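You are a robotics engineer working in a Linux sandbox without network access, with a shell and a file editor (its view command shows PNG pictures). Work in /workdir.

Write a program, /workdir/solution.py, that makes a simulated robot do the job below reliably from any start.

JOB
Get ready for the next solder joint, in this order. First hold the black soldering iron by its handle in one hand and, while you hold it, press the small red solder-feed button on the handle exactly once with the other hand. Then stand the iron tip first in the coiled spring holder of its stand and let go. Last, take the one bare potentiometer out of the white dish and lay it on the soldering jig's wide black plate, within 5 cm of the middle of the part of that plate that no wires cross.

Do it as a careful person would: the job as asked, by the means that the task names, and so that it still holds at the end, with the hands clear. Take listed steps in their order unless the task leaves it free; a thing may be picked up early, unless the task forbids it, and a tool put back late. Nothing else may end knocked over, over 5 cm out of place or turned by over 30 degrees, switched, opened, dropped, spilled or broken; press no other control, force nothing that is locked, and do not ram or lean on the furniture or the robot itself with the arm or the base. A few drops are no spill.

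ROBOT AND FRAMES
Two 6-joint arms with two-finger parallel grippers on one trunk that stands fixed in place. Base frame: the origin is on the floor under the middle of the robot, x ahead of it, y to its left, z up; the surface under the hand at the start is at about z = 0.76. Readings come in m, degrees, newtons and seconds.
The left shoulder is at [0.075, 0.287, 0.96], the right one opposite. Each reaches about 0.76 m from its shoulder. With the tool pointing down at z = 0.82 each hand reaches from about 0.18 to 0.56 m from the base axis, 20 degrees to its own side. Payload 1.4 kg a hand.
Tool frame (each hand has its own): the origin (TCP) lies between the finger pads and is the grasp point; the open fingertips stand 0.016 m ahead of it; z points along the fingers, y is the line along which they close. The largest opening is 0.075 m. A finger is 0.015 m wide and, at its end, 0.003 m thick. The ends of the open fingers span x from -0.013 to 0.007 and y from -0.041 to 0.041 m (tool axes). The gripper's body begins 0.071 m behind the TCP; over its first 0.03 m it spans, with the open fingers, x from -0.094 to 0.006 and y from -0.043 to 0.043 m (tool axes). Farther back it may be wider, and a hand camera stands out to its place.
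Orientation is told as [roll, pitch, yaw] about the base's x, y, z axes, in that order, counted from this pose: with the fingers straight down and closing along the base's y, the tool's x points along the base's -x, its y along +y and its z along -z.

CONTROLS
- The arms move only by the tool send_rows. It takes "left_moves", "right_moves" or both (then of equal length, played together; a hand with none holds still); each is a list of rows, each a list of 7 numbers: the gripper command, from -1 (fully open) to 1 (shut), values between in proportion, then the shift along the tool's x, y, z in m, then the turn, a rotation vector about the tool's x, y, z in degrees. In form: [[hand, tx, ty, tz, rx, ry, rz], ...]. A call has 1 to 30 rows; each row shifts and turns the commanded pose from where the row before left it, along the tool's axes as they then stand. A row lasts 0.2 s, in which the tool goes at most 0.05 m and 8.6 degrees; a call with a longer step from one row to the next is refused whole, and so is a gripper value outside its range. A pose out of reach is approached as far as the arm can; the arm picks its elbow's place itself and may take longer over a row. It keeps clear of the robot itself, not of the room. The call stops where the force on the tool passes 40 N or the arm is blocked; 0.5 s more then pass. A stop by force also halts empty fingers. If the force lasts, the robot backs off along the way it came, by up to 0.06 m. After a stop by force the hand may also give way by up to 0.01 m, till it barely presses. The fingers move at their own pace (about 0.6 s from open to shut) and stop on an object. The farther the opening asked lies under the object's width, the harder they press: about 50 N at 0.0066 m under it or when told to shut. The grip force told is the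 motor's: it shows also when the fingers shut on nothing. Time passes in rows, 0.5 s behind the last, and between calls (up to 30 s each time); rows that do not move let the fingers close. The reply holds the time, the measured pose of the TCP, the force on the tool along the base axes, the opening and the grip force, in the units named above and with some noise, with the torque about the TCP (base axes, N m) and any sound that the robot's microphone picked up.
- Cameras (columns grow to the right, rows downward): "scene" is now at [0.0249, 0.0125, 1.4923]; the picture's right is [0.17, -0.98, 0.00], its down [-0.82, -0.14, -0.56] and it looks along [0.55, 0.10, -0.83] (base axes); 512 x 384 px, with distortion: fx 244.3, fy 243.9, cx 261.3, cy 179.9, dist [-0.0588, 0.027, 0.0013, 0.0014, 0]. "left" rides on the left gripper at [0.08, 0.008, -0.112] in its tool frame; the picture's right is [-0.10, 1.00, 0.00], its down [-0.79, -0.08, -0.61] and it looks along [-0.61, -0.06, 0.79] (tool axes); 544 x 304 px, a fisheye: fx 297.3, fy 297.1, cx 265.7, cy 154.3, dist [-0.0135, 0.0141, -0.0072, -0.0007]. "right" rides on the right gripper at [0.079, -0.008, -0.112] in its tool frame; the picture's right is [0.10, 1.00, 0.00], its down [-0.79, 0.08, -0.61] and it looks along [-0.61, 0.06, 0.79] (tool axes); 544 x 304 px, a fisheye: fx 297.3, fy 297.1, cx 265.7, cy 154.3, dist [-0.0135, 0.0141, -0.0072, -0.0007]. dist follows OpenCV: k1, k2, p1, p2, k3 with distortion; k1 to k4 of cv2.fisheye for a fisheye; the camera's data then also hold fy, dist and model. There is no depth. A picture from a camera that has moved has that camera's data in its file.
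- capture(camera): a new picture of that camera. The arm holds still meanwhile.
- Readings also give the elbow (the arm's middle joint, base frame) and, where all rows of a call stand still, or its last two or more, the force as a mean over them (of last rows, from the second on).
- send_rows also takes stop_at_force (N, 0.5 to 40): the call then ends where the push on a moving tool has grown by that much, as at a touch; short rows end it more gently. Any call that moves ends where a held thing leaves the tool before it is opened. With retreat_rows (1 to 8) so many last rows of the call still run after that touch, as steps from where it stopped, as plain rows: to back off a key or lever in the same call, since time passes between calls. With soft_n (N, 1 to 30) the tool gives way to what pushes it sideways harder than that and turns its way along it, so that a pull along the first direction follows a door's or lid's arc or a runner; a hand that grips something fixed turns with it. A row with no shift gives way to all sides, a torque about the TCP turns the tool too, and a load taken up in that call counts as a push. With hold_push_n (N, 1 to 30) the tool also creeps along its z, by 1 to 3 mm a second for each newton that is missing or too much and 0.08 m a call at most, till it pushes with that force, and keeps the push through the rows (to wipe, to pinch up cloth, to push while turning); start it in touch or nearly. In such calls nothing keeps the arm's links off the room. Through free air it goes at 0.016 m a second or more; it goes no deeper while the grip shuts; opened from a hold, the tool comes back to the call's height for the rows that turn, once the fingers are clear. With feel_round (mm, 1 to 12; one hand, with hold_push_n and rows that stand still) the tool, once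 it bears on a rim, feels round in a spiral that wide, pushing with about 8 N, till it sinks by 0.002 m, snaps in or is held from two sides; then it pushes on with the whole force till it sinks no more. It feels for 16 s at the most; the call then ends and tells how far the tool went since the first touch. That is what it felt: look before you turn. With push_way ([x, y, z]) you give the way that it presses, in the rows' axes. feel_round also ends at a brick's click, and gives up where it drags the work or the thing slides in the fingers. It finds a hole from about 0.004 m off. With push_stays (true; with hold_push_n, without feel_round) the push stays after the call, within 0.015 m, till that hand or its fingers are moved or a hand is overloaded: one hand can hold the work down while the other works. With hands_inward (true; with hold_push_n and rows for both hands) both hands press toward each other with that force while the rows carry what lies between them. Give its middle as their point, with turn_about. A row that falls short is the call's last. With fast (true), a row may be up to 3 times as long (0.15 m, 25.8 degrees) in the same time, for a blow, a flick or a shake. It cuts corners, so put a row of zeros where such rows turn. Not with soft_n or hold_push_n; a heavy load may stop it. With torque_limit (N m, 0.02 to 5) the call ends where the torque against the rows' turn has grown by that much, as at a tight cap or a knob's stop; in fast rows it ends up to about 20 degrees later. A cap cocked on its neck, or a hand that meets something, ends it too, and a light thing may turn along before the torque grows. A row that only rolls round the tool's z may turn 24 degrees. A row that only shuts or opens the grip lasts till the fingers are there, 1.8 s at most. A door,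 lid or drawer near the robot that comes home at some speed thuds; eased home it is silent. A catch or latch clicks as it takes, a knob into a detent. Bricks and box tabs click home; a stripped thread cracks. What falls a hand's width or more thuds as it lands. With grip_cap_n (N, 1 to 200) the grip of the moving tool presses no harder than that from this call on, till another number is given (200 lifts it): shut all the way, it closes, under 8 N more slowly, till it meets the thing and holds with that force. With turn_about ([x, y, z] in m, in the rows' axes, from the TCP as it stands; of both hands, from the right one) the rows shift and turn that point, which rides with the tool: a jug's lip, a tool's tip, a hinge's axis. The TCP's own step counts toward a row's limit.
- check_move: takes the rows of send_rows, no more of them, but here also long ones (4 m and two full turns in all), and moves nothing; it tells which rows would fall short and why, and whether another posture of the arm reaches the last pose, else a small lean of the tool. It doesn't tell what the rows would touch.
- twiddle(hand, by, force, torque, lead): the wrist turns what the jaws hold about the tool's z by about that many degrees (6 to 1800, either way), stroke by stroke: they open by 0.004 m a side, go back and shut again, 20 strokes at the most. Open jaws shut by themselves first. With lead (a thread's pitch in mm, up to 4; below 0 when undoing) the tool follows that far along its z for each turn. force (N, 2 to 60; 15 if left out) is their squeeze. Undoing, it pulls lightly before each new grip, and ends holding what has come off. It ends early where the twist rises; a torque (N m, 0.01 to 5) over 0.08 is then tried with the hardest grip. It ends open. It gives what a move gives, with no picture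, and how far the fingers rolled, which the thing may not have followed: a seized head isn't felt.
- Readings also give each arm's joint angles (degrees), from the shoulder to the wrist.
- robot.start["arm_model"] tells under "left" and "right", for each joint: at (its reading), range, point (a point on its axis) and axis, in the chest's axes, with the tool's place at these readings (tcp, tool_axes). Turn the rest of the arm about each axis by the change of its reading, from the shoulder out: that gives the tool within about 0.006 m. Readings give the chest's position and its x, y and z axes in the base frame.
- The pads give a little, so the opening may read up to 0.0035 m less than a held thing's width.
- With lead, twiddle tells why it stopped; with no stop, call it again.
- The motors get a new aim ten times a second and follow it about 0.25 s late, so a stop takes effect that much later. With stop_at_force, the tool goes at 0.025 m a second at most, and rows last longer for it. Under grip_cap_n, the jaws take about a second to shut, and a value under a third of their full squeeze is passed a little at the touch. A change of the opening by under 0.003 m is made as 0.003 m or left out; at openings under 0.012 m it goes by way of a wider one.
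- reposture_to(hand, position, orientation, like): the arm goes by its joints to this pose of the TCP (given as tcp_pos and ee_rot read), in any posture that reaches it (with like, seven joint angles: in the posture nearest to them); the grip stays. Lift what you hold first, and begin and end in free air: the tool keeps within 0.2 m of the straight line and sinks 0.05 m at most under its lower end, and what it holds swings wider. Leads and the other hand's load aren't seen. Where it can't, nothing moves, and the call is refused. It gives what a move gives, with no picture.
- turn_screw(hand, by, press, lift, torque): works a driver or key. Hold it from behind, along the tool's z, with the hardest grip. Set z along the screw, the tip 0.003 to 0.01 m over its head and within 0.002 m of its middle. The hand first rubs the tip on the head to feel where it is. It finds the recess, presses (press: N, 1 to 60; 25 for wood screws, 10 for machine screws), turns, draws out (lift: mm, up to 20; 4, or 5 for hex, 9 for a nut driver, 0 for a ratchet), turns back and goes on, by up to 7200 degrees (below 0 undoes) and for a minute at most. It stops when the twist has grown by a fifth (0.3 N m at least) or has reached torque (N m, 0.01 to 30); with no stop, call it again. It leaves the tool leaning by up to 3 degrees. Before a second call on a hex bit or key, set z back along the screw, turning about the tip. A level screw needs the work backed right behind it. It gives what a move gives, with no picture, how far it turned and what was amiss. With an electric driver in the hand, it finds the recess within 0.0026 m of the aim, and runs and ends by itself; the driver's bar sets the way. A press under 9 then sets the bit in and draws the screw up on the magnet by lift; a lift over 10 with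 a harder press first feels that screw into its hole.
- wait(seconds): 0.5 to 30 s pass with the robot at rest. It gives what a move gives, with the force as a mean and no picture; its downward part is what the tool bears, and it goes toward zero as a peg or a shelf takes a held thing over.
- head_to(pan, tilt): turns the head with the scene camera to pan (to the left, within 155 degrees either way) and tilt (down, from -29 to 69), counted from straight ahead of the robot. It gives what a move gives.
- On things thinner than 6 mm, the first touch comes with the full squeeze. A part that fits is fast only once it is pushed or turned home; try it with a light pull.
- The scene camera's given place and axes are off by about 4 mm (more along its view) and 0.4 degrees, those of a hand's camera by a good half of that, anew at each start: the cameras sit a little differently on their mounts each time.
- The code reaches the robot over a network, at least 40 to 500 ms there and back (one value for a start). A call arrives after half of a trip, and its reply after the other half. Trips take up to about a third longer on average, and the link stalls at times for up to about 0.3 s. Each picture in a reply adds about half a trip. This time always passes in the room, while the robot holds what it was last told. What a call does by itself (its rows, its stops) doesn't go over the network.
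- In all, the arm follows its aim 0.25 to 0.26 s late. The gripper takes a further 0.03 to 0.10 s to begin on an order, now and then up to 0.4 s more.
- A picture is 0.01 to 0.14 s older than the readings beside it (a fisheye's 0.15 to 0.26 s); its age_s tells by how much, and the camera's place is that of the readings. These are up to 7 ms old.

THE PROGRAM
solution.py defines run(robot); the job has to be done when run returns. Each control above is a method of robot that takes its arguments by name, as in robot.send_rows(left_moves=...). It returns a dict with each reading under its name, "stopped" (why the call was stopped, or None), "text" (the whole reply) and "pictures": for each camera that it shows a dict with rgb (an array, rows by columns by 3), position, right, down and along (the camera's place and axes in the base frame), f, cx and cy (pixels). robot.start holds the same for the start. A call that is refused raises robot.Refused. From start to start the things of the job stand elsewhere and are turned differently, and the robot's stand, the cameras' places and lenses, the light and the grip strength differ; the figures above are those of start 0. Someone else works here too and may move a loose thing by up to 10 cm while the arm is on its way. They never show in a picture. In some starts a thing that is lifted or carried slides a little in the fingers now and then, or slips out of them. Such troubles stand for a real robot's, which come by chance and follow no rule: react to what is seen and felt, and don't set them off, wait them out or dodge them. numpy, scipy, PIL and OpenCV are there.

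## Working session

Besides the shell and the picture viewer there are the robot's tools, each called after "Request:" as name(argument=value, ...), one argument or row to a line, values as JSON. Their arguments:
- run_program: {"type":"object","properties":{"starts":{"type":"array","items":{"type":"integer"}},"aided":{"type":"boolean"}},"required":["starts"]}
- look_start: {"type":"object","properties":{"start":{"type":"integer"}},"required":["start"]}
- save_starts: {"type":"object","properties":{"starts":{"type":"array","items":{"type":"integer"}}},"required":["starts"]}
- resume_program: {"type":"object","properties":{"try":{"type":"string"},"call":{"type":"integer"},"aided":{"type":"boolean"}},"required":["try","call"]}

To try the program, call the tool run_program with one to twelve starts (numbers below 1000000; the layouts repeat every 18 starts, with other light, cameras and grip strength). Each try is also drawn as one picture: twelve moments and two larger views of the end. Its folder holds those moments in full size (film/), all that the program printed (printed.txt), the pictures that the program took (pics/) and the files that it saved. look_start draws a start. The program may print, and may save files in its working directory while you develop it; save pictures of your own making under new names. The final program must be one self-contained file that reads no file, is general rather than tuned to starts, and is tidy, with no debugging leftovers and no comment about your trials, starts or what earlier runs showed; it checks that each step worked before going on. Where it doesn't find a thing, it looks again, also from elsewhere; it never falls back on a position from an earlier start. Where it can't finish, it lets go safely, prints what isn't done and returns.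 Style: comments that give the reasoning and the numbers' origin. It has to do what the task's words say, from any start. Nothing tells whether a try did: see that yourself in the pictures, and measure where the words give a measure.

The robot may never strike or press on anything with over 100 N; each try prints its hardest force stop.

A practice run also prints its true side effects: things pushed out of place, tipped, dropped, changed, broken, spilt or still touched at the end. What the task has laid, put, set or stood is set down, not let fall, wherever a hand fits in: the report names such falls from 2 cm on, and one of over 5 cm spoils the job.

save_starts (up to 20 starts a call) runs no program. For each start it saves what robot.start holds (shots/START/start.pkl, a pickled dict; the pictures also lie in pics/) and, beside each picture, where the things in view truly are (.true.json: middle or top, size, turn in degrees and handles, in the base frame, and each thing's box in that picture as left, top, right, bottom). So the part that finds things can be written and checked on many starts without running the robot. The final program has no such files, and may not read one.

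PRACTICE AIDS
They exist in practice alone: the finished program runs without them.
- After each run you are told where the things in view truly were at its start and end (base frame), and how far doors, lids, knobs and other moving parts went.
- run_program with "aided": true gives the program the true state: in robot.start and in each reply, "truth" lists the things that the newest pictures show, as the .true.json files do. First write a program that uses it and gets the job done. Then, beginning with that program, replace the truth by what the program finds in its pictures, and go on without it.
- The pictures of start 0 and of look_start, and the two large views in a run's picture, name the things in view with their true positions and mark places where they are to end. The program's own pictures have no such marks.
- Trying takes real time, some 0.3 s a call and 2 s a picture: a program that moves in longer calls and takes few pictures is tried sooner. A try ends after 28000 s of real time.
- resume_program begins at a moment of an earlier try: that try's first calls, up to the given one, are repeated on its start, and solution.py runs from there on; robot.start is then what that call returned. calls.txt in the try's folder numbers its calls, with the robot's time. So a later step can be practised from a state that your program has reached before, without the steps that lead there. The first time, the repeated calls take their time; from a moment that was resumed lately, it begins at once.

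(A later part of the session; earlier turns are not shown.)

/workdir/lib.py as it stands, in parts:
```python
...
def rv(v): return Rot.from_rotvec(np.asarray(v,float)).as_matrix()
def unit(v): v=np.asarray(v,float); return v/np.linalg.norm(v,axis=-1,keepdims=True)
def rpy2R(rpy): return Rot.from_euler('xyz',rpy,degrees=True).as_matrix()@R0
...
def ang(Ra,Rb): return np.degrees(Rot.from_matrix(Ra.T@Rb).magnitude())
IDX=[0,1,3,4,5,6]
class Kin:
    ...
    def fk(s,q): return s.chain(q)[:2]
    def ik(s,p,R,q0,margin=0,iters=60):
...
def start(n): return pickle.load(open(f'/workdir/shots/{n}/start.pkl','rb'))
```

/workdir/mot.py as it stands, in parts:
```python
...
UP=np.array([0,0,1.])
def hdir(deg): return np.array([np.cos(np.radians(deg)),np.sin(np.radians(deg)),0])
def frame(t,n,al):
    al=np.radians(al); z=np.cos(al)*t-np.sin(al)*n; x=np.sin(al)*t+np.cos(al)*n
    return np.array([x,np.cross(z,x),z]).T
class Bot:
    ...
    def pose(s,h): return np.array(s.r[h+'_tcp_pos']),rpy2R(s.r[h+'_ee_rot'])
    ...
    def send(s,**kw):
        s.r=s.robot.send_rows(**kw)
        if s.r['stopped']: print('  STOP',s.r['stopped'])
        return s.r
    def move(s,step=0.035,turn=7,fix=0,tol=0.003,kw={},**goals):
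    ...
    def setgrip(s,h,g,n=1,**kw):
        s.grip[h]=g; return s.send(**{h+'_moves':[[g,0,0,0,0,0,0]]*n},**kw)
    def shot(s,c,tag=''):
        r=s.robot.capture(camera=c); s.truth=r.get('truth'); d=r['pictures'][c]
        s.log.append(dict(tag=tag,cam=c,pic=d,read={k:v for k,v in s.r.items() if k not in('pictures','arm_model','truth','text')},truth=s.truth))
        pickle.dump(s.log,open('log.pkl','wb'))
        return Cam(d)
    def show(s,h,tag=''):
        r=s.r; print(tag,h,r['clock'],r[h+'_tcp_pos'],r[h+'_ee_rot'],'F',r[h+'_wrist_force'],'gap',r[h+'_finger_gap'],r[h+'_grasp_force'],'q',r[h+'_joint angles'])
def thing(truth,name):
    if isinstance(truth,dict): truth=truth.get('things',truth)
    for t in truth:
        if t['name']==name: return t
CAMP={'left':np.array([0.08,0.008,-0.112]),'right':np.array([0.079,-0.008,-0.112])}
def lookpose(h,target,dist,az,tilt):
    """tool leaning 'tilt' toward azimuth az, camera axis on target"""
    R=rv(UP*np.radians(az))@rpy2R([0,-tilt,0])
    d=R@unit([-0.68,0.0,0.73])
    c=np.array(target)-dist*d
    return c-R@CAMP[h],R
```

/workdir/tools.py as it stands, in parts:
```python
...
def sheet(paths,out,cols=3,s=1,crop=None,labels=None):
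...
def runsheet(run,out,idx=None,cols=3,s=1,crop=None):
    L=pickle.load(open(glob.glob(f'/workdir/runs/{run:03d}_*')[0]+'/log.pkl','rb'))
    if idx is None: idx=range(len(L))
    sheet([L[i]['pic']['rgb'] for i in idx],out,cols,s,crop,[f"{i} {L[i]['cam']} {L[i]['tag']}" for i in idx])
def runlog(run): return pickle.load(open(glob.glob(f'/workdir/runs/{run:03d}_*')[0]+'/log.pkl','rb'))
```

```bash
cd /workdir
cat >> mot.py <<'E'
def extra(r): return [l for l in r['text'].split('\n') if not l.startswith(('left','right','chest','head','clock'))]
def true_iron(truth):
    i=thing(truth,'soldering iron'); u=thing(truth,'solder feed button')
    if not(i and u): return None
    n=-unit(u['axis']); B=np.array(u['centre'])-0.011*n; t=B-np.array(i['handles'][0]); t=unit(t-n*(t@n))
    return B,t,n,i
E
cat > solution.py <<'E'
import sys; sys.path.insert(0,'/workdir')
from mot import *
def tr(b,c='right',tag=''):
    b.shot(c,tag); i=thing(b.truth,'soldering iron'); u=thing(b.truth,'solder feed button')
    print('   iron',i and {k:i[k] for k in i if k in('centre','yaw','tilt','foot_top_z','handles')},'btn',u and (u['centre'],u['now'],u['axis']))
    return i,u
def run(robot):
    robot.start=robot.wait(seconds=0.5)
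    b=Bot(robot); M=np.array([0.564,-0.116,0.842])
    p,R=b.pose('left'); b.move(left=(p+[-0.03,0.15,0.05],R)); 
    def view(az,tilt,d):
        p,R=lookpose('left',M+UP*0.02,d,az,tilt); b.move(left=(p,R),fix=1); b.show('left')
    b.grip['left']=-1
    view(-80,25,0.27); b.shot('left','A empty')
    p,R=b.pose('right'); Ri=frame(-UP,-hdir(45),72)
    b.move(right=(np.array([0.40,-0.2,1.0]),R@rv(Rot.from_matrix(R.T@Ri).as_rotvec()*0.4)),step=0.025)
    b.move(right=(M+UP*0.21,Ri),step=0.025,fix=1); b.show('right'); tr(b,'left','A high'); tr(b); b.shot('scene')
    B,t,n,_=true_iron(b.truth); print(B,t,n,'tip',B+0.114*t)
    p,R=b.pose('right'); b.move(right=(p+(M+UP*0.02-(B+0.114*t)),Ri),fix=1);  tr(b,'left','A low'); b.shot('scene')
    view(-20,25,0.27); tr(b,'left','B low'); b.shot('scene')
E
```

```text
(no output)
```

Request:
resume_program(
  try="005_start0",
  call=54,
  aided=true,
)

```text
start 0: the program ran to its end; ended at 85 s after 18 calls; force stops 0; side effects: iron is still touched; picture: runs/006_start0/film.png
truly, at the start (base frame, m): soldering iron middle [0.353, -0.209, 0.771], turned 106.0 degrees; solder feed button middle [0.356, -0.208, 0.782], slid to -0.0 (shut 0.0, open 0.002); spring holder top [0.564, -0.116, 0.777], turned -90.0 degrees; jig-held potentiometer middle [0.52, 0.286, 0.773], turned -90.0 degrees; black jig plate top [0.38, 0.095, 0.779], turned -95.0 degrees; short paper sheet middle [0.387, -0.158, 0.76], its own corners [[0.311, -0.076, 0.76], [0.297, -0.216, 0.761], [0.461, -0.234, 0.76], [0.479, -0.106, 0.76]], 100% lying open; pen cap middle [0.457, -0.152, 0.763], turned 94.0 degrees; lower paper sheet middle [0.428, -0.045, 0.76], its own corners [[0.326, 0.062, 0.76], [0.305, -0.128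, 0.761], [0.53, -0.154, 0.76], [0.55, 0.039, 0.76]], 100% lying open; potentiometer shaft middle [0.344, 0.036, 0.77], turned to 150.0 degrees (shut 0.0, open 300.0); jig-held potentiometer middle [0.345, 0.048, 0.772], turned -95.0 degrees; potentiometer shaft middle [0.36, 0.034, 0.77], turned to 150.0 degrees (shut 0.0, open 300.0); potentiometer shaft middle [0.375, 0.033, 0.77], turned to 150.0 degrees (shut 0.0, open 300.0); packing tape roll middle [0.513, -0.224, 0.797], turned -90.0 degrees; jig-held potentiometer middle [0.361, 0.046, 0.772], turned -95.0 degrees; potentiometer shaft middle [0.391, 0.031, 0.77], turned to 150.0 degrees (shut 0.0, open 300.0); jig-held potentiometer middle [0.376, 0.045, 0.772], turned -95.0 degrees
truly, at the end (base frame, m): soldering iron middle [0.57, -0.12, 0.976], turned 149.0 degrees; solder feed button middle [0.56, -0.126, 0.976], slid to -0.0 (shut 0.0, open 0.002); spring holder top [0.564, -0.116, 0.777], turned -90.0 degrees; jig-held potentiometer middle [0.52, 0.286, 0.773], turned -90.0 degrees; black jig plate top [0.38, 0.095, 0.779], turned -95.0 degrees; lower paper sheet middle [0.428, -0.045, 0.76], its own corners [[0.326, 0.062, 0.76], [0.305, -0.128, 0.761], [0.53, -0.154, 0.76], [0.55, 0.039, 0.76]], 100% lying open; pen cap middle [0.457, -0.152, 0.763], turned 94.0 degrees; potentiometer shaft middle [0.453, 0.027, 0.771], turned to 150.0 degrees (shut 0.0, open 300.0); tip sponge middle [0.536, -0.067, 0.769]; potentiometer shaft middle [0.437, 0.027, 0.77], turned to 150.0 degrees (shut 0.0, open 300.0); potentiometer shaft middle [0.469, 0.025, 0.771], turned to 150.0 degrees (shut 0.0, open 300.0); potentiometer shaft middle [0.422, 0.029, 0.77], turned to 150.0 degrees (shut 0.0, open 300.0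); potentiometer shaft middle [0.484, 0.024, 0.771], turned to 150.0 degrees (shut 0.0, open 300.0); potentiometer shaft middle [0.406, 0.03, 0.77], turned to 150.0 degrees (shut 0.0, open 300.0); jig-held potentiometer middle [0.439, 0.04, 0.772], turned -95.0 degrees; wired potentiometer middle [0.454, 0.039, 0.772], turned -95.0 degrees
truly, parts that move: solder feed button slides from 0 (shut) to 2 (open) mm: -0 at the start, -0 to 2 on the way, -0 at the end; potentiometer shaft turns from 0 (shut) to 300 (open) degrees: 150 at the start, 150 to 150 on the way, 150 at the end; potentiometer shaft turns from 0 (shut) to 300 (open) degrees: 150 at the start, 150 to 150 on the way, 150 at the end; potentiometer shaft turns from 0 (shut) to 300 (open) degrees: 150 at the start, 150 to 150 on the way, 150 at the end; potentiometer shaft turns from 0 (shut) to 300 (open) degrees: 150 at the start, 150 to 150 on the way, 150 at the end; potentiometer shaft turns from 0 (shut) to 300 (open) degrees: 150 at the start, 150 to 150 on the way, 150 at the end; potentiometer shaft turns from 0 (shut) to 300 (open) degrees: 150 at the start, 150 to 150 on the way, 150 at the end; lead wire turns from 0 (shut) to 100 (open) degrees: -0 at the start, -0 to -0 on the way, -0 at the end
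 left 67.5 [0.5171, 0.0159, 0.9051] [-3.6, -26.2, -75.1] F [-5.6, 4.1, -0.3] gap 0.0743 0.1 q [28.5, 65.7, 0.0, 20.5, 77.7, 68.7, -44.4]
 right 75.4 [0.5667, -0.1139, 1.06] [-2.3, -73.1, 47.4] F [-2.3, 0.0, -1.2] gap 0.0248 50.0 q [11.6, 15.9, 0.0, 96.5, -2.4, 58.3, -11.6]
   iron {'centre': [0.576, -0.113, 1.01], 'yaw': 129.0, 'tilt': 90, 'foot_top_z': [0.896, 1.125], 'handles': [[0.575, -0.112, 1.051]]} btn ([0.566, -0.119, 1.01], -0.0, [0.68, 0.74, 0.01])
   iron {'centre': [0.577, -0.113, 1.01], 'yaw': 129.0, 'tilt': 90, 'foot_top_z': [0.896, 1.125], 'handles': [[0.575, -0.112, 1.051]]} btn ([0.566, -0.119, 1.01], -0.0, [0.68, 0.74, 0.01])
[ 0.5734 -0.1109  1.0101] [-0.0273  0.0386 -0.9989] [-0.6766 -0.7363 -0.0099] tip [ 0.5703 -0.1065  0.8962]
   iron {'centre': [0.571, -0.12, 0.977], 'yaw': 148.0, 'tilt': 89, 'foot_top_z': [0.862, 1.091], 'handles': [[0.57, -0.119, 1.017]]} btn ([0.56, -0.126, 0.977], -0.0, [0.68, 0.74, -0.01])
 left 83.4 [0.4364, -0.0767, 0.8895] [0.4, -24.0, -20.1] F [-0.7, 2.6, -0.1] gap 0.0743 0.1 q [46.5, 52.4, 0.0, 49.7, 56.4, 100.8, 24.4]
   iron {'centre': [0.57, -0.12, 0.976], 'yaw': 149.0, 'tilt': 89, 'foot_top_z': [0.862, 1.09], 'handles': [[0.57, -0.119, 1.017]]} btn ([0.56, -0.126, 0.976], -0.0, [0.68, 0.74, -0.01])
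```

```bash
cd /workdir; python3 -c "
from tools import *
L=runlog(6)
ims=[cv2.resize(L[i]['pic']['rgb'],None,fx=1.5,fy=1.5,interpolation=cv2.INTER_CUBIC) for i in (0,1,4,6)]+[cv2.resize(L[i]['pic']['rgb'][70:222,140:412],None,fx=3,fy=3,interpolation=cv2.INTER_CUBIC) for i in (5,7)]
sheet(ims,'tmp/a.png',2)
"
```

```text
(no output)
```

View /workdir/tmp/a.png

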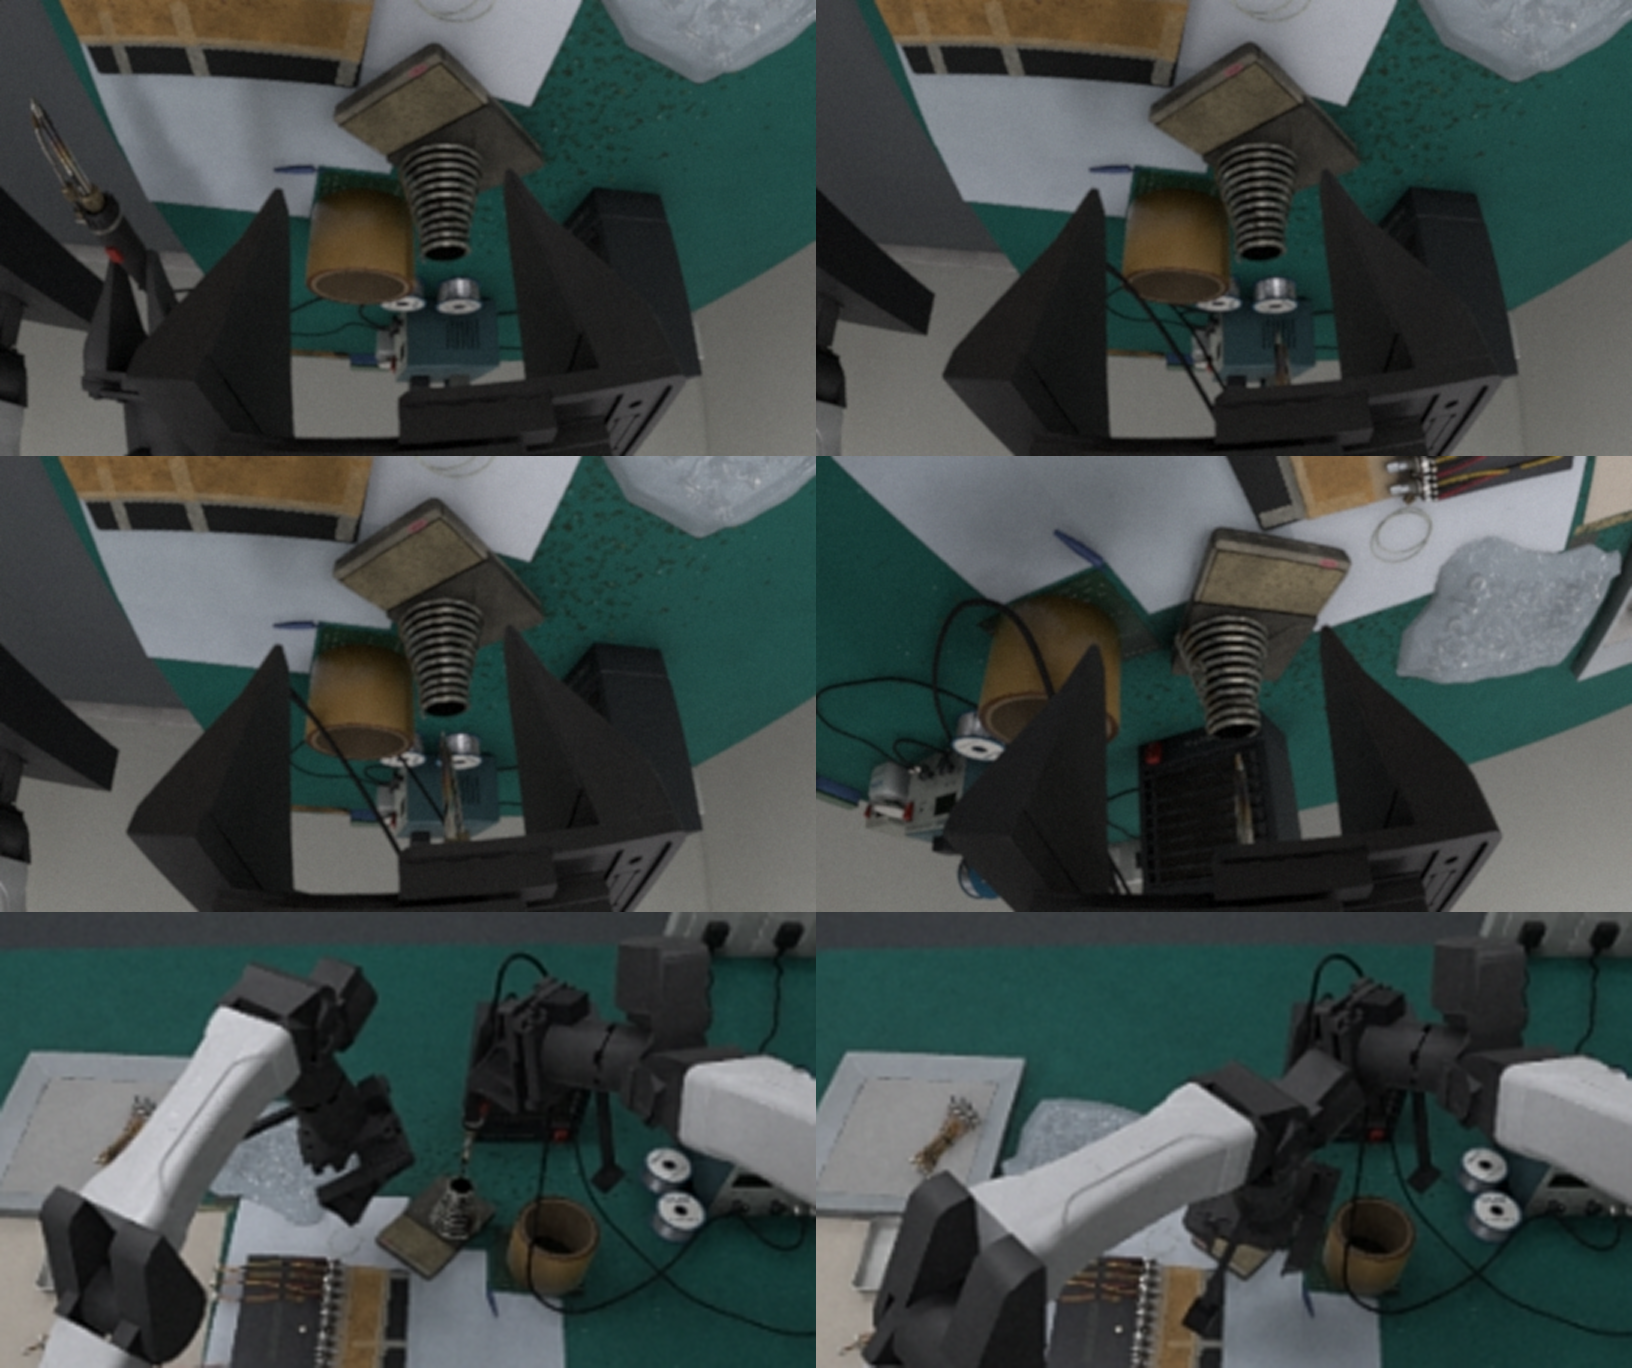

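```bash
cd /workdir; cat > solution.py <<'E'
import sys; sys.path.insert(0,'/workdir')
from mot import *
def tr(b,c='right',tag=''):
    b.shot(c,tag); i=thing(b.truth,'soldering iron'); u=thing(b.truth,'solder feed button')
    print('   iron',i and {k:i[k] for k in i if k in('centre','yaw','tilt','foot_top_z','handles')},'btn',u and (u['centre'],u['now'],u['axis']))
    return i,u
def run(robot):
    robot.start=robot.wait(seconds=0.5)
    b=Bot(robot); M=np.array([0.564,-0.116,0.842])
    b.move(left=lookpose('left',M+UP*0.06,0.3,-55,30))
    p0,Ri=b.pose('right'); p0=p0+[-0.002,0.002,0]; n0=-hdir(45); l0=np.cross(n0,-UP)
    for name,w in (('0',0*UP),('+l',l0),('-l',-l0),('+n',n0),('-n',-n0)):
        Q=rv(w*np.radians(10)); c=p0-UP*0.145
        p=c+Q@(p0-c); R=Q@Ri
        b.move(right=(p,R),step=0.01,turn=3,fix=2,tol=0.002); tr(b,'left',name)
        b.move(right=(p-UP*0.11,R),step=0.005,kw=dict(stop_at_force=10)); b.show('right',name); tr(b,'left',name)
        b.move(right=(p,R),step=0.01)
    b.move(right=(p0,Ri),step=0.01,turn=3,fix=2,tol=0.002)
    b.move(right=(p0-UP*0.11,Ri),step=0.005,kw=dict(stop_at_force=8)); b.show('right'); tr(b,'left','in')
    b.setgrip('right',0); b.show('right'); tr(b,'left','open'); tr(b,'right','open')
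    b.setgrip('right',-1); 
    p,R=b.pose('right'); b.move(right=(p-R[:,2]*0.08,R),step=0.015); tr(b,'left','back'); tr(b,'right','back'); b.shot('scene')
E
```

```text
(no output)
```

Request:
resume_program(
  try="006_start0",
  call=72,
  aided=true,
)

```text
start 0: the program ran to its end; ended at 167 s after 46 calls; force stops 0; side effects: none; picture: runs/007_start0/film.png
truly, at the start (base frame, m): soldering iron middle [0.353, -0.209, 0.771], turned 106.0 degrees; solder feed button middle [0.356, -0.208, 0.782], slid to -0.0 (shut 0.0, open 0.002); spring holder top [0.564, -0.116, 0.777], turned -90.0 degrees; jig-held potentiometer middle [0.52, 0.286, 0.773], turned -90.0 degrees; black jig plate top [0.38, 0.095, 0.779], turned -95.0 degrees; short paper sheet middle [0.387, -0.158, 0.76], its own corners [[0.311, -0.076, 0.76], [0.297, -0.216, 0.761], [0.461, -0.234, 0.76], [0.479, -0.106, 0.76]], 100% lying open; pen cap middle [0.457, -0.152, 0.763], turned 94.0 degrees; lower paper sheet middle [0.428, -0.045, 0.76], its own corners [[0.326, 0.062, 0.76], [0.305, -0.128, 0.761], [0.53, -0.154, 0.76], [0.55, 0.039, 0.76]], 100% lying open; potentiometer shaft middle [0.344, 0.036, 0.77], turned to 150.0 degrees (shut 0.0, open 300.0); jig-held potentiometer middle [0.345, 0.048, 0.772], turned -95.0 degrees; potentiometer shaft middle [0.36, 0.034, 0.77], turned to 150.0 degrees (shut 0.0, open 300.0); potentiometer shaft middle [0.375, 0.033, 0.77], turned to 150.0 degrees (shut 0.0, open 300.0); packing tape roll middle [0.513, -0.224, 0.797], turned -90.0 degrees; jig-held potentiometer middle [0.361, 0.046, 0.772], turned -95.0 degrees; potentiometer shaft middle [0.391, 0.031, 0.77], turned to 150.0 degrees (shut 0.0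, open 300.0); jig-held potentiometer middle [0.376, 0.045, 0.772], turned -95.0 degrees
truly, at the end (base frame, m): soldering iron middle [0.581, -0.107, 0.888], turned 175.0 degrees; solder feed button middle [0.569, -0.109, 0.89], slid to -0.0 (shut 0.0, open 0.002); spring holder top [0.569, -0.11, 0.777], turned -92.0 degrees; jig-held potentiometer middle [0.52, 0.286, 0.773], turned -90.0 degrees; black jig plate top [0.38, 0.096, 0.779], turned -95.0 degrees; potentiometer shaft middle [0.469, 0.026, 0.771], turned to 150.0 degrees (shut 0.0, open 300.0); wired potentiometer middle [0.47, 0.038, 0.772], turned -95.0 degrees; potentiometer shaft middle [0.453, 0.027, 0.771], turned to 150.0 degrees (shut 0.0, open 300.0); potentiometer shaft middle [0.484, 0.024, 0.771], turned to 150.0 degrees (shut 0.0, open 300.0); lead wire middle [0.469, 0.072, 0.78], turned to -0.9 degrees (shut 0.0, open 100.0); wired potentiometer middle [0.454, 0.039, 0.772], turned -95.0 degrees; wired potentiometer middle [0.485, 0.037, 0.772], turned -95.0 degrees; lead wire middle [0.485, 0.07, 0.78], turned to -1.0 degrees (shut 0.0, open 100.0); lead wire middle [0.455, 0.072, 0.78], turned to -0.9 degrees (shut 0.0, open 100.0); potentiometer shaft middle [0.5, 0.023, 0.771], turned to 150.0 degrees (shut 0.0, open 300.0); potentiometer shaft middle [0.438, 0.028, 0.77], turned to 150.0 degrees (shut 0.0, open 300.0)
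truly, parts that move: solder feed button slides from 0 (shut) to 2 (open) mm: -0 at the start, -0 to -0 on the way, -0 at the end; potentiometer shaft turns from 0 (shut) to 300 (open) degrees: 150 at the start, 150 to 150 on the way, 150 at the end; potentiometer shaft turns from 0 (shut) to 300 (open) degrees: 150 at the start, 150 to 150 on the way, 150 at the end; potentiometer shaft turns from 0 (shut) to 300 (open) degrees: 150 at the start, 150 to 150 on the way, 150 at the end; potentiometer shaft turns from 0 (shut) to 300 (open) degrees: 150 at the start, 150 to 150 on the way, 150 at the end; potentiometer shaft turns from 0 (shut) to 300 (open) degrees: 150 at the start, 150 to 150 on the way, 150 at the end; potentiometer shaft turns from 0 (shut) to 300 (open) degrees: 150 at the start, 150 to 150 on the way, 150 at the end; lead wire turns from 0 (shut) to 100 (open) degrees: -0 at the start, -0 to -0 on the way, -0 at the end
manded pose now lies on the row's line, as far along as the tool got
+n right 134.4 [0.5492, -0.101, 0.9384] [-37.1, -71.0, 80.5] F [-1.1, -0.1, 0.9] gap 0.0248 49.4 q [15.9, 22.4, 0.0, 120.7, -36.4, 65.0, -18.9]
   iron {'centre': [0.564, -0.104, 0.889], 'yaw': -36.0, 'tilt': 91, 'foot_top_z': [0.774, 1.004], 'handles': [[0.557, -0.098, 0.929]]} btn ([0.553, -0.11, 0.888], -0.0, [0.67, 0.74, 0.02])
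   iron {'centre': [0.583, -0.131, 0.974], 'yaw': 141.0, 'tilt': 89, 'foot_top_z': [0.861, 1.088], 'handles': [[0.588, -0.135, 1.015]]} btn ([0.572, -0.137, 0.975], -0.0, [0.68, 0.73, -0.02])
  STOP stopped in row 21 (right hand): the force on the tool changed by as much as was asked; the commanded pose now lies on the row's line, as far along as the tool got
-n right 148.0 [0.5775, -0.1299, 0.9537] [34.6, -71.3, 15.2] F [-0.7, 0.6, 0.3] gap 0.0248 50.0 q [6.4, 28.6, 0.0, 105.1, -22.5, 47.1, -3.8]
   iron {'centre': [0.582, -0.122, 0.909], 'yaw': 132.0, 'tilt': 92, 'foot_top_z': [0.795, 1.023], 'handles': [[0.586, -0.127, 0.949]]} btn ([0.571, -0.129, 0.909], -0.0, [0.65, 0.76, 0.03])
  STOP stopped in row 23 (right hand): the force on the tool changed by as much as was asked; the commanded pose now lies on the row's line, as far along as the tool got
 right 159.1 [0.5594, -0.1146, 0.9443] [-0.1, -73.3, 46.4] F [-0.9, 0.2, 0.7] gap 0.0248 50.1 q [11.3, 24.0, 0.0, 113.8, -27.7, 56.6, -11.4]
   iron {'centre': [0.568, -0.112, 0.896], 'yaw': 136.0, 'tilt': 90, 'foot_top_z': [0.782, 1.01], 'handles': [[0.567, -0.112, 0.937]]} btn ([0.557, -0.119, 0.896], -0.0, [0.66, 0.75, 0.0])
 right 160.9 [0.5617, -0.1158, 0.9457] [-1.9, -73.6, 47.6] F [-0.1, 0.1, 0.0] gap 0.038 0.0 q [11.3, 24.0, 0.0, 113.8, -28.2, 57.3, -11.5]
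   iron {'centre': [0.581, -0.107, 0.888], 'yaw': 175.0, 'tilt': 82, 'foot_top_z': [0.773, 1.003], 'handles': [[0.586, -0.104, 0.928]]} btn ([0.569, -0.109, 0.89], -0.0, [0.87, 0.48, -0.14])
   iron {'centre': [0.581, -0.107, 0.888], 'yaw': 175.0, 'tilt': 82, 'foot_top_z': [0.773, 1.003], 'handles': [[0.586, -0.104, 0.928]]} btn ([0.569, -0.109, 0.89], -0.0, [0.87, 0.48, -0.14])
   iron {'centre': [0.581, -0.107, 0.888], 'yaw': 175.0, 'tilt': 82, 'foot_top_z': [0.773, 1.003], 'handles': [[0.586, -0.104, 0.928]]} btn ([0.569, -0.109, 0.89], -0.0, [0.87, 0.48, -0.14])
   iron {'centre': [0.581, -0.107, 0.888], 'yaw': 175.0, 'tilt': 82, 'foot_top_z': [0.773, 1.003], 'handles': [[0.586, -0.104, 0.928]]} btn ([0.569, -0.109, 0.89], -0.0, [0.87, 0.48, -0.14])
```

```bash
cd /workdir; grep -v STOP runs/007_start0/printed.txt | head -12 | cut -c1-220; python3 -c "
from tools import *
runsheet(7,'tmp/a.png',[0,1,3,5,7,9,11,12,14],3)
L=runlog(7)
print([ (e['tag'],thing['top']) for e in L for thing in e['truth'] if thing['name']=='spring holder'])
"
```

```text
   iron {'centre': [0.57, -0.121, 0.973], 'yaw': 149.0, 'tilt': 89, 'foot_top_z': [0.859, 1.087], 'handles': [[0.569, -0.119, 1.014]]} btn ([0.559, -0.127, 0.973], -0.0, [0.68, 0.73, -0.01])
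0 right 97.3 [0.5614, -0.1161, 0.9477] [0.2, -74.3, 46.5] F [0.2, 0.4, 0.2] gap 0.0248 50.0 q [10.8, 24.2, 0.0, 113.7, -28.8, 55.6, -11.0]
   iron {'centre': [0.571, -0.113, 0.9], 'yaw': 112.0, 'tilt': 92, 'foot_top_z': [0.785, 1.014], 'handles': [[0.569, -0.113, 0.941]]} btn ([0.56, -0.12, 0.899], -0.0, [0.66, 0.75, 0.03])
   iron {'centre': [0.557, -0.13, 0.973], 'yaw': 69.0, 'tilt': 99, 'foot_top_z': [0.858, 1.088], 'handles': [[0.552, -0.134, 1.013]]} btn ([0.546, -0.136, 0.971], -0.0, [0.67, 0.72, 0.15])
+l right 108.5 [0.5431, -0.1337, 0.9399] [-4.8, -83.9, 51.2] F [-1.9, 1.2, -4.2] gap 0.0248 50.1 q [7.7, 25.4, 0.0, 126.3, -54.0, 51.5, -5.3]
   iron {'centre': [0.558, -0.125, 0.893], 'yaw': 64.0, 'tilt': 101, 'foot_top_z': [0.779, 1.007], 'handles': [[0.551, -0.13, 0.933]]} btn ([0.547, -0.131, 0.89], -0.0, [0.65, 0.74, 0.2])
   iron {'centre': [0.581, -0.107, 0.973], 'yaw': -152.0, 'tilt': 79, 'foot_top_z': [0.859, 1.087], 'handles': [[0.585, -0.101, 1.013]]} btn ([0.57, -0.113, 0.975], -0.0, [0.66, 0.72, -0.2])
-l right 121.9 [0.5771, -0.0986, 0.9457] [2.8, -62.1, 43.6] F [-0.6, 0.5, 0.5] gap 0.0248 50.3 q [14.1, 28.7, 0.0, 96.0, -2.6, 61.5, -15.2]
   iron {'centre': [0.579, -0.102, 0.898], 'yaw': -157.0, 'tilt': 79, 'foot_top_z': [0.783, 1.012], 'handles': [[0.584, -0.096, 0.938]]} btn ([0.569, -0.108, 0.9], -0.0, [0.65, 0.74, -0.19])
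   iron {'centre': [0.556, -0.108, 0.973], 'yaw': -56.0, 'tilt': 88, 'foot_top_z': [0.858, 1.087], 'handles': [[0.551, -0.101, 1.013]]} btn ([0.545, -0.114, 0.972], -0.0, [0.68, 0.73, -0.03])
+n right 134.4 [0.5492, -0.101, 0.9384] [-37.1, -71.0, 80.5] F [-1.1, -0.1, 0.9] gap 0.0248 49.4 q [15.9, 22.4, 0.0, 120.7, -36.4, 65.0, -18.9]
   iron {'centre': [0.564, -0.104, 0.889], 'yaw': -36.0, 'tilt': 91, 'foot_top_z': [0.774, 1.004], 'handles': [[0.557, -0.098, 0.929]]} btn ([0.553, -0.11, 0.888], -0.0, [0.67, 0.74, 0.02])
[('0', [0.564, -0.116, 0.777]), ('0', [0.564, -0.115, 0.777]), ('+l', [0.564, -0.115, 0.777]), ('+l', [0.566, -0.113, 0.777]), ('-l', [0.566, -0.113, 0.777]), ('-l', [0.566, -0.113, 0.777]), ('+n', [0.566, -0.113, 0.777]), ('+n', [0.566, -0.112, 0.777]), ('-n', [0.566, -0.112, 0.777]), ('-n', [0.566, -0.11, 0.777]), ('in', [0.565, -0.11, 0.777]), ('open', [0.569, -0.11, 0.777]), ('open', [0.569, -0.11, 0.777]), ('back', [0.569, -0.11, 0.777]), ('back', [0.569, -0.11, 0.777]), ('', [0.569, -0.11, 0.777])]
```

View /workdir/tmp/a.png

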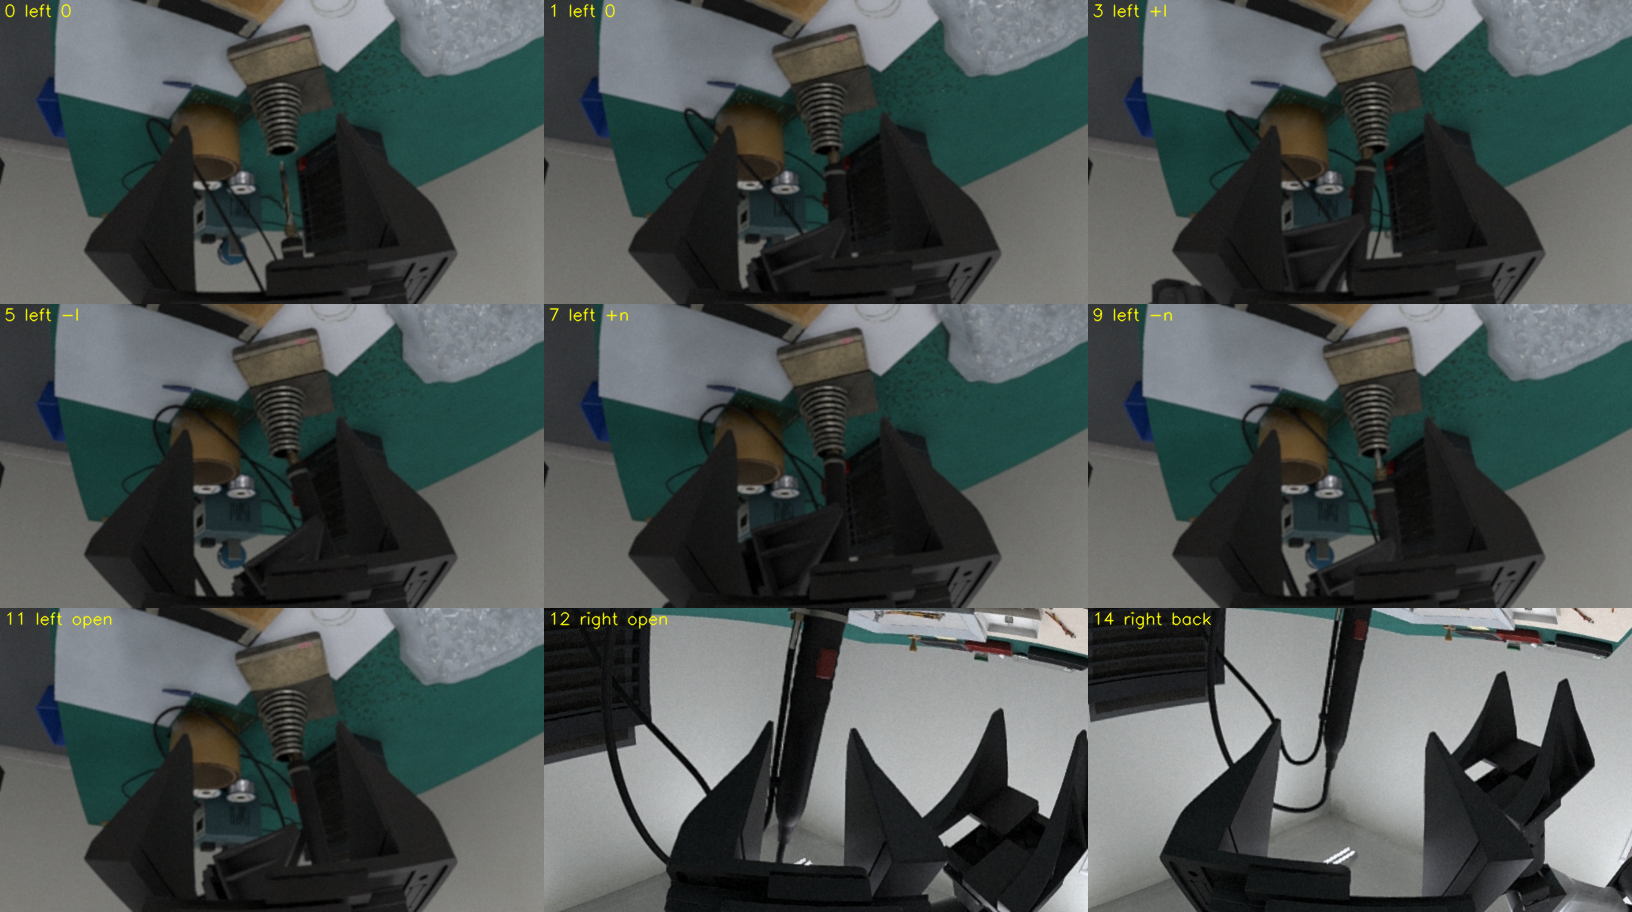

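```bash
cd /workdir
cat >> mot.py <<'E'
SEED=[[10,20,100,50,90,0],[10,40,90,-20,90,0]]
def solve(K,p,R,q0=None,margin=3):
    for q in ([q0] if q0 is not None else [])+SEED:
        q,e=K.ik(p,R,q,margin)
        if e<5e-4 and q[2]>20: return q
def travel(b,**goals):
    K={h:Kin(b.robot.start0,h) for h in goals}; n=1; paths={}
    for h,q1 in goals.items():
        q0=np.array(b.r[h+'_joint angles'])[IDX]; q1=np.array(q1,float)
        P=[K[h].fk(q0+(q1-q0)*s) for s in np.linspace(0,1,11)]
        n=max(n,int(np.ceil(max(max(np.linalg.norm(a[0]-c[0])/0.04,ang(a[1],c[1])/7.5) for a,c in zip(P,P[1:]))*10))); paths[h]=(q0,q1)
    rows={}
    for h,(q0,q1) in paths.items():
        P=[K[h].fk(q0+(q1-q0)*s) for s in np.linspace(0,1,n+1)]
        rows[h+'_moves']=[b.rows(h,*c,1,*a)[0] for a,c in zip(P,P[1:])]
    for i in range(0,n,30): b.send(**{k:v[i:i+30] for k,v in rows.items()})
def downpose(K,p,yaw):
    """tool down with camera toward heading yaw, leaning outward as little as needed"""
    out=unit((p-K.pt[0])*[1,1,0]); ax=np.cross(out,UP)
    for lean in range(0,60,5):
        R=rv(ax*np.radians(lean))@frame(hdir(yaw),UP,90); q=solve(K,p,R)
        if q is not None: return R,q,lean
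E
cat > solution.py <<'E'
import sys; sys.path.insert(0,'/workdir')
from mot import *
def run(robot):
    robot.start0=robot.start
    b=Bot(robot); T=robot.start['truth']; KL,KR=Kin(robot.start,'left'),Kin(robot.start,'right')
    iron=thing(T,'soldering iron'); btn=np.array(thing(T,'solder feed button')['centre']); hold=np.array(thing(T,'spring holder')['top']); pot=hold+[-0.044,0.402,-0.004]
    travel(b,left=[-45,0,100,75,90,0],right=[-45,0,100,75,90,30])
    b.r=robot.head_to(pan=0,tilt=55); b.shot('scene','clear')
    t=hdir(iron['yaw']); R=frame(t,UP,72); g=btn-0.032*t; g[2]=0.776
    p=pot+[0,0.07,0.10]; RL,q,lean=downpose(KL,p,90); print('lean',lean,q)
    b.grip['right']=-0.4; b.grip['left']=-1
    travel(b,right=solve(KR,g+UP*0.12+t*0.07,R),left=q); b.shot('right','look'); b.shot('left','potlook')
    RL,q,lean=downpose(KL,pot+UP*0.035,90); print('lean',lean,q); b.grip['left']=0
    b.move(right=(g+UP*0.04,R),left=(pot+UP*0.04,RL),fix=1); b.shot('right','hover'); b.shot('left','pothover')
    b.move(right=(g+UP*0.12,R),left=(pot+UP*0.12,RL))
    M=hold+UP*0.065
    for tilt in (35,45,55):
        for az in (-85,-75,-65):
            Rv=rv(UP*np.radians(az))@rpy2R([0,-tilt,0]); d=unit(hdir(az)*np.cos(np.radians(30))-UP*np.sin(np.radians(30)))
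            q=solve(KL,M-0.28*d-Rv@CAMP['left'],Rv)
            if q is not None: break
        if q is not None: break
    print('view',tilt,az,q); b.grip['left']=-1
    travel(b,left=q); b.shot('left','coil'); b.shot('scene','coil')
    p,R=b.pose('left')
    for d in ([0.025,0,0],[-0.025,0,0],[0,0,0.025],[0,0,0]):
        b.move(left=(p+d,R)); b.shot('left','play')
E
```

```text
(no output)
```

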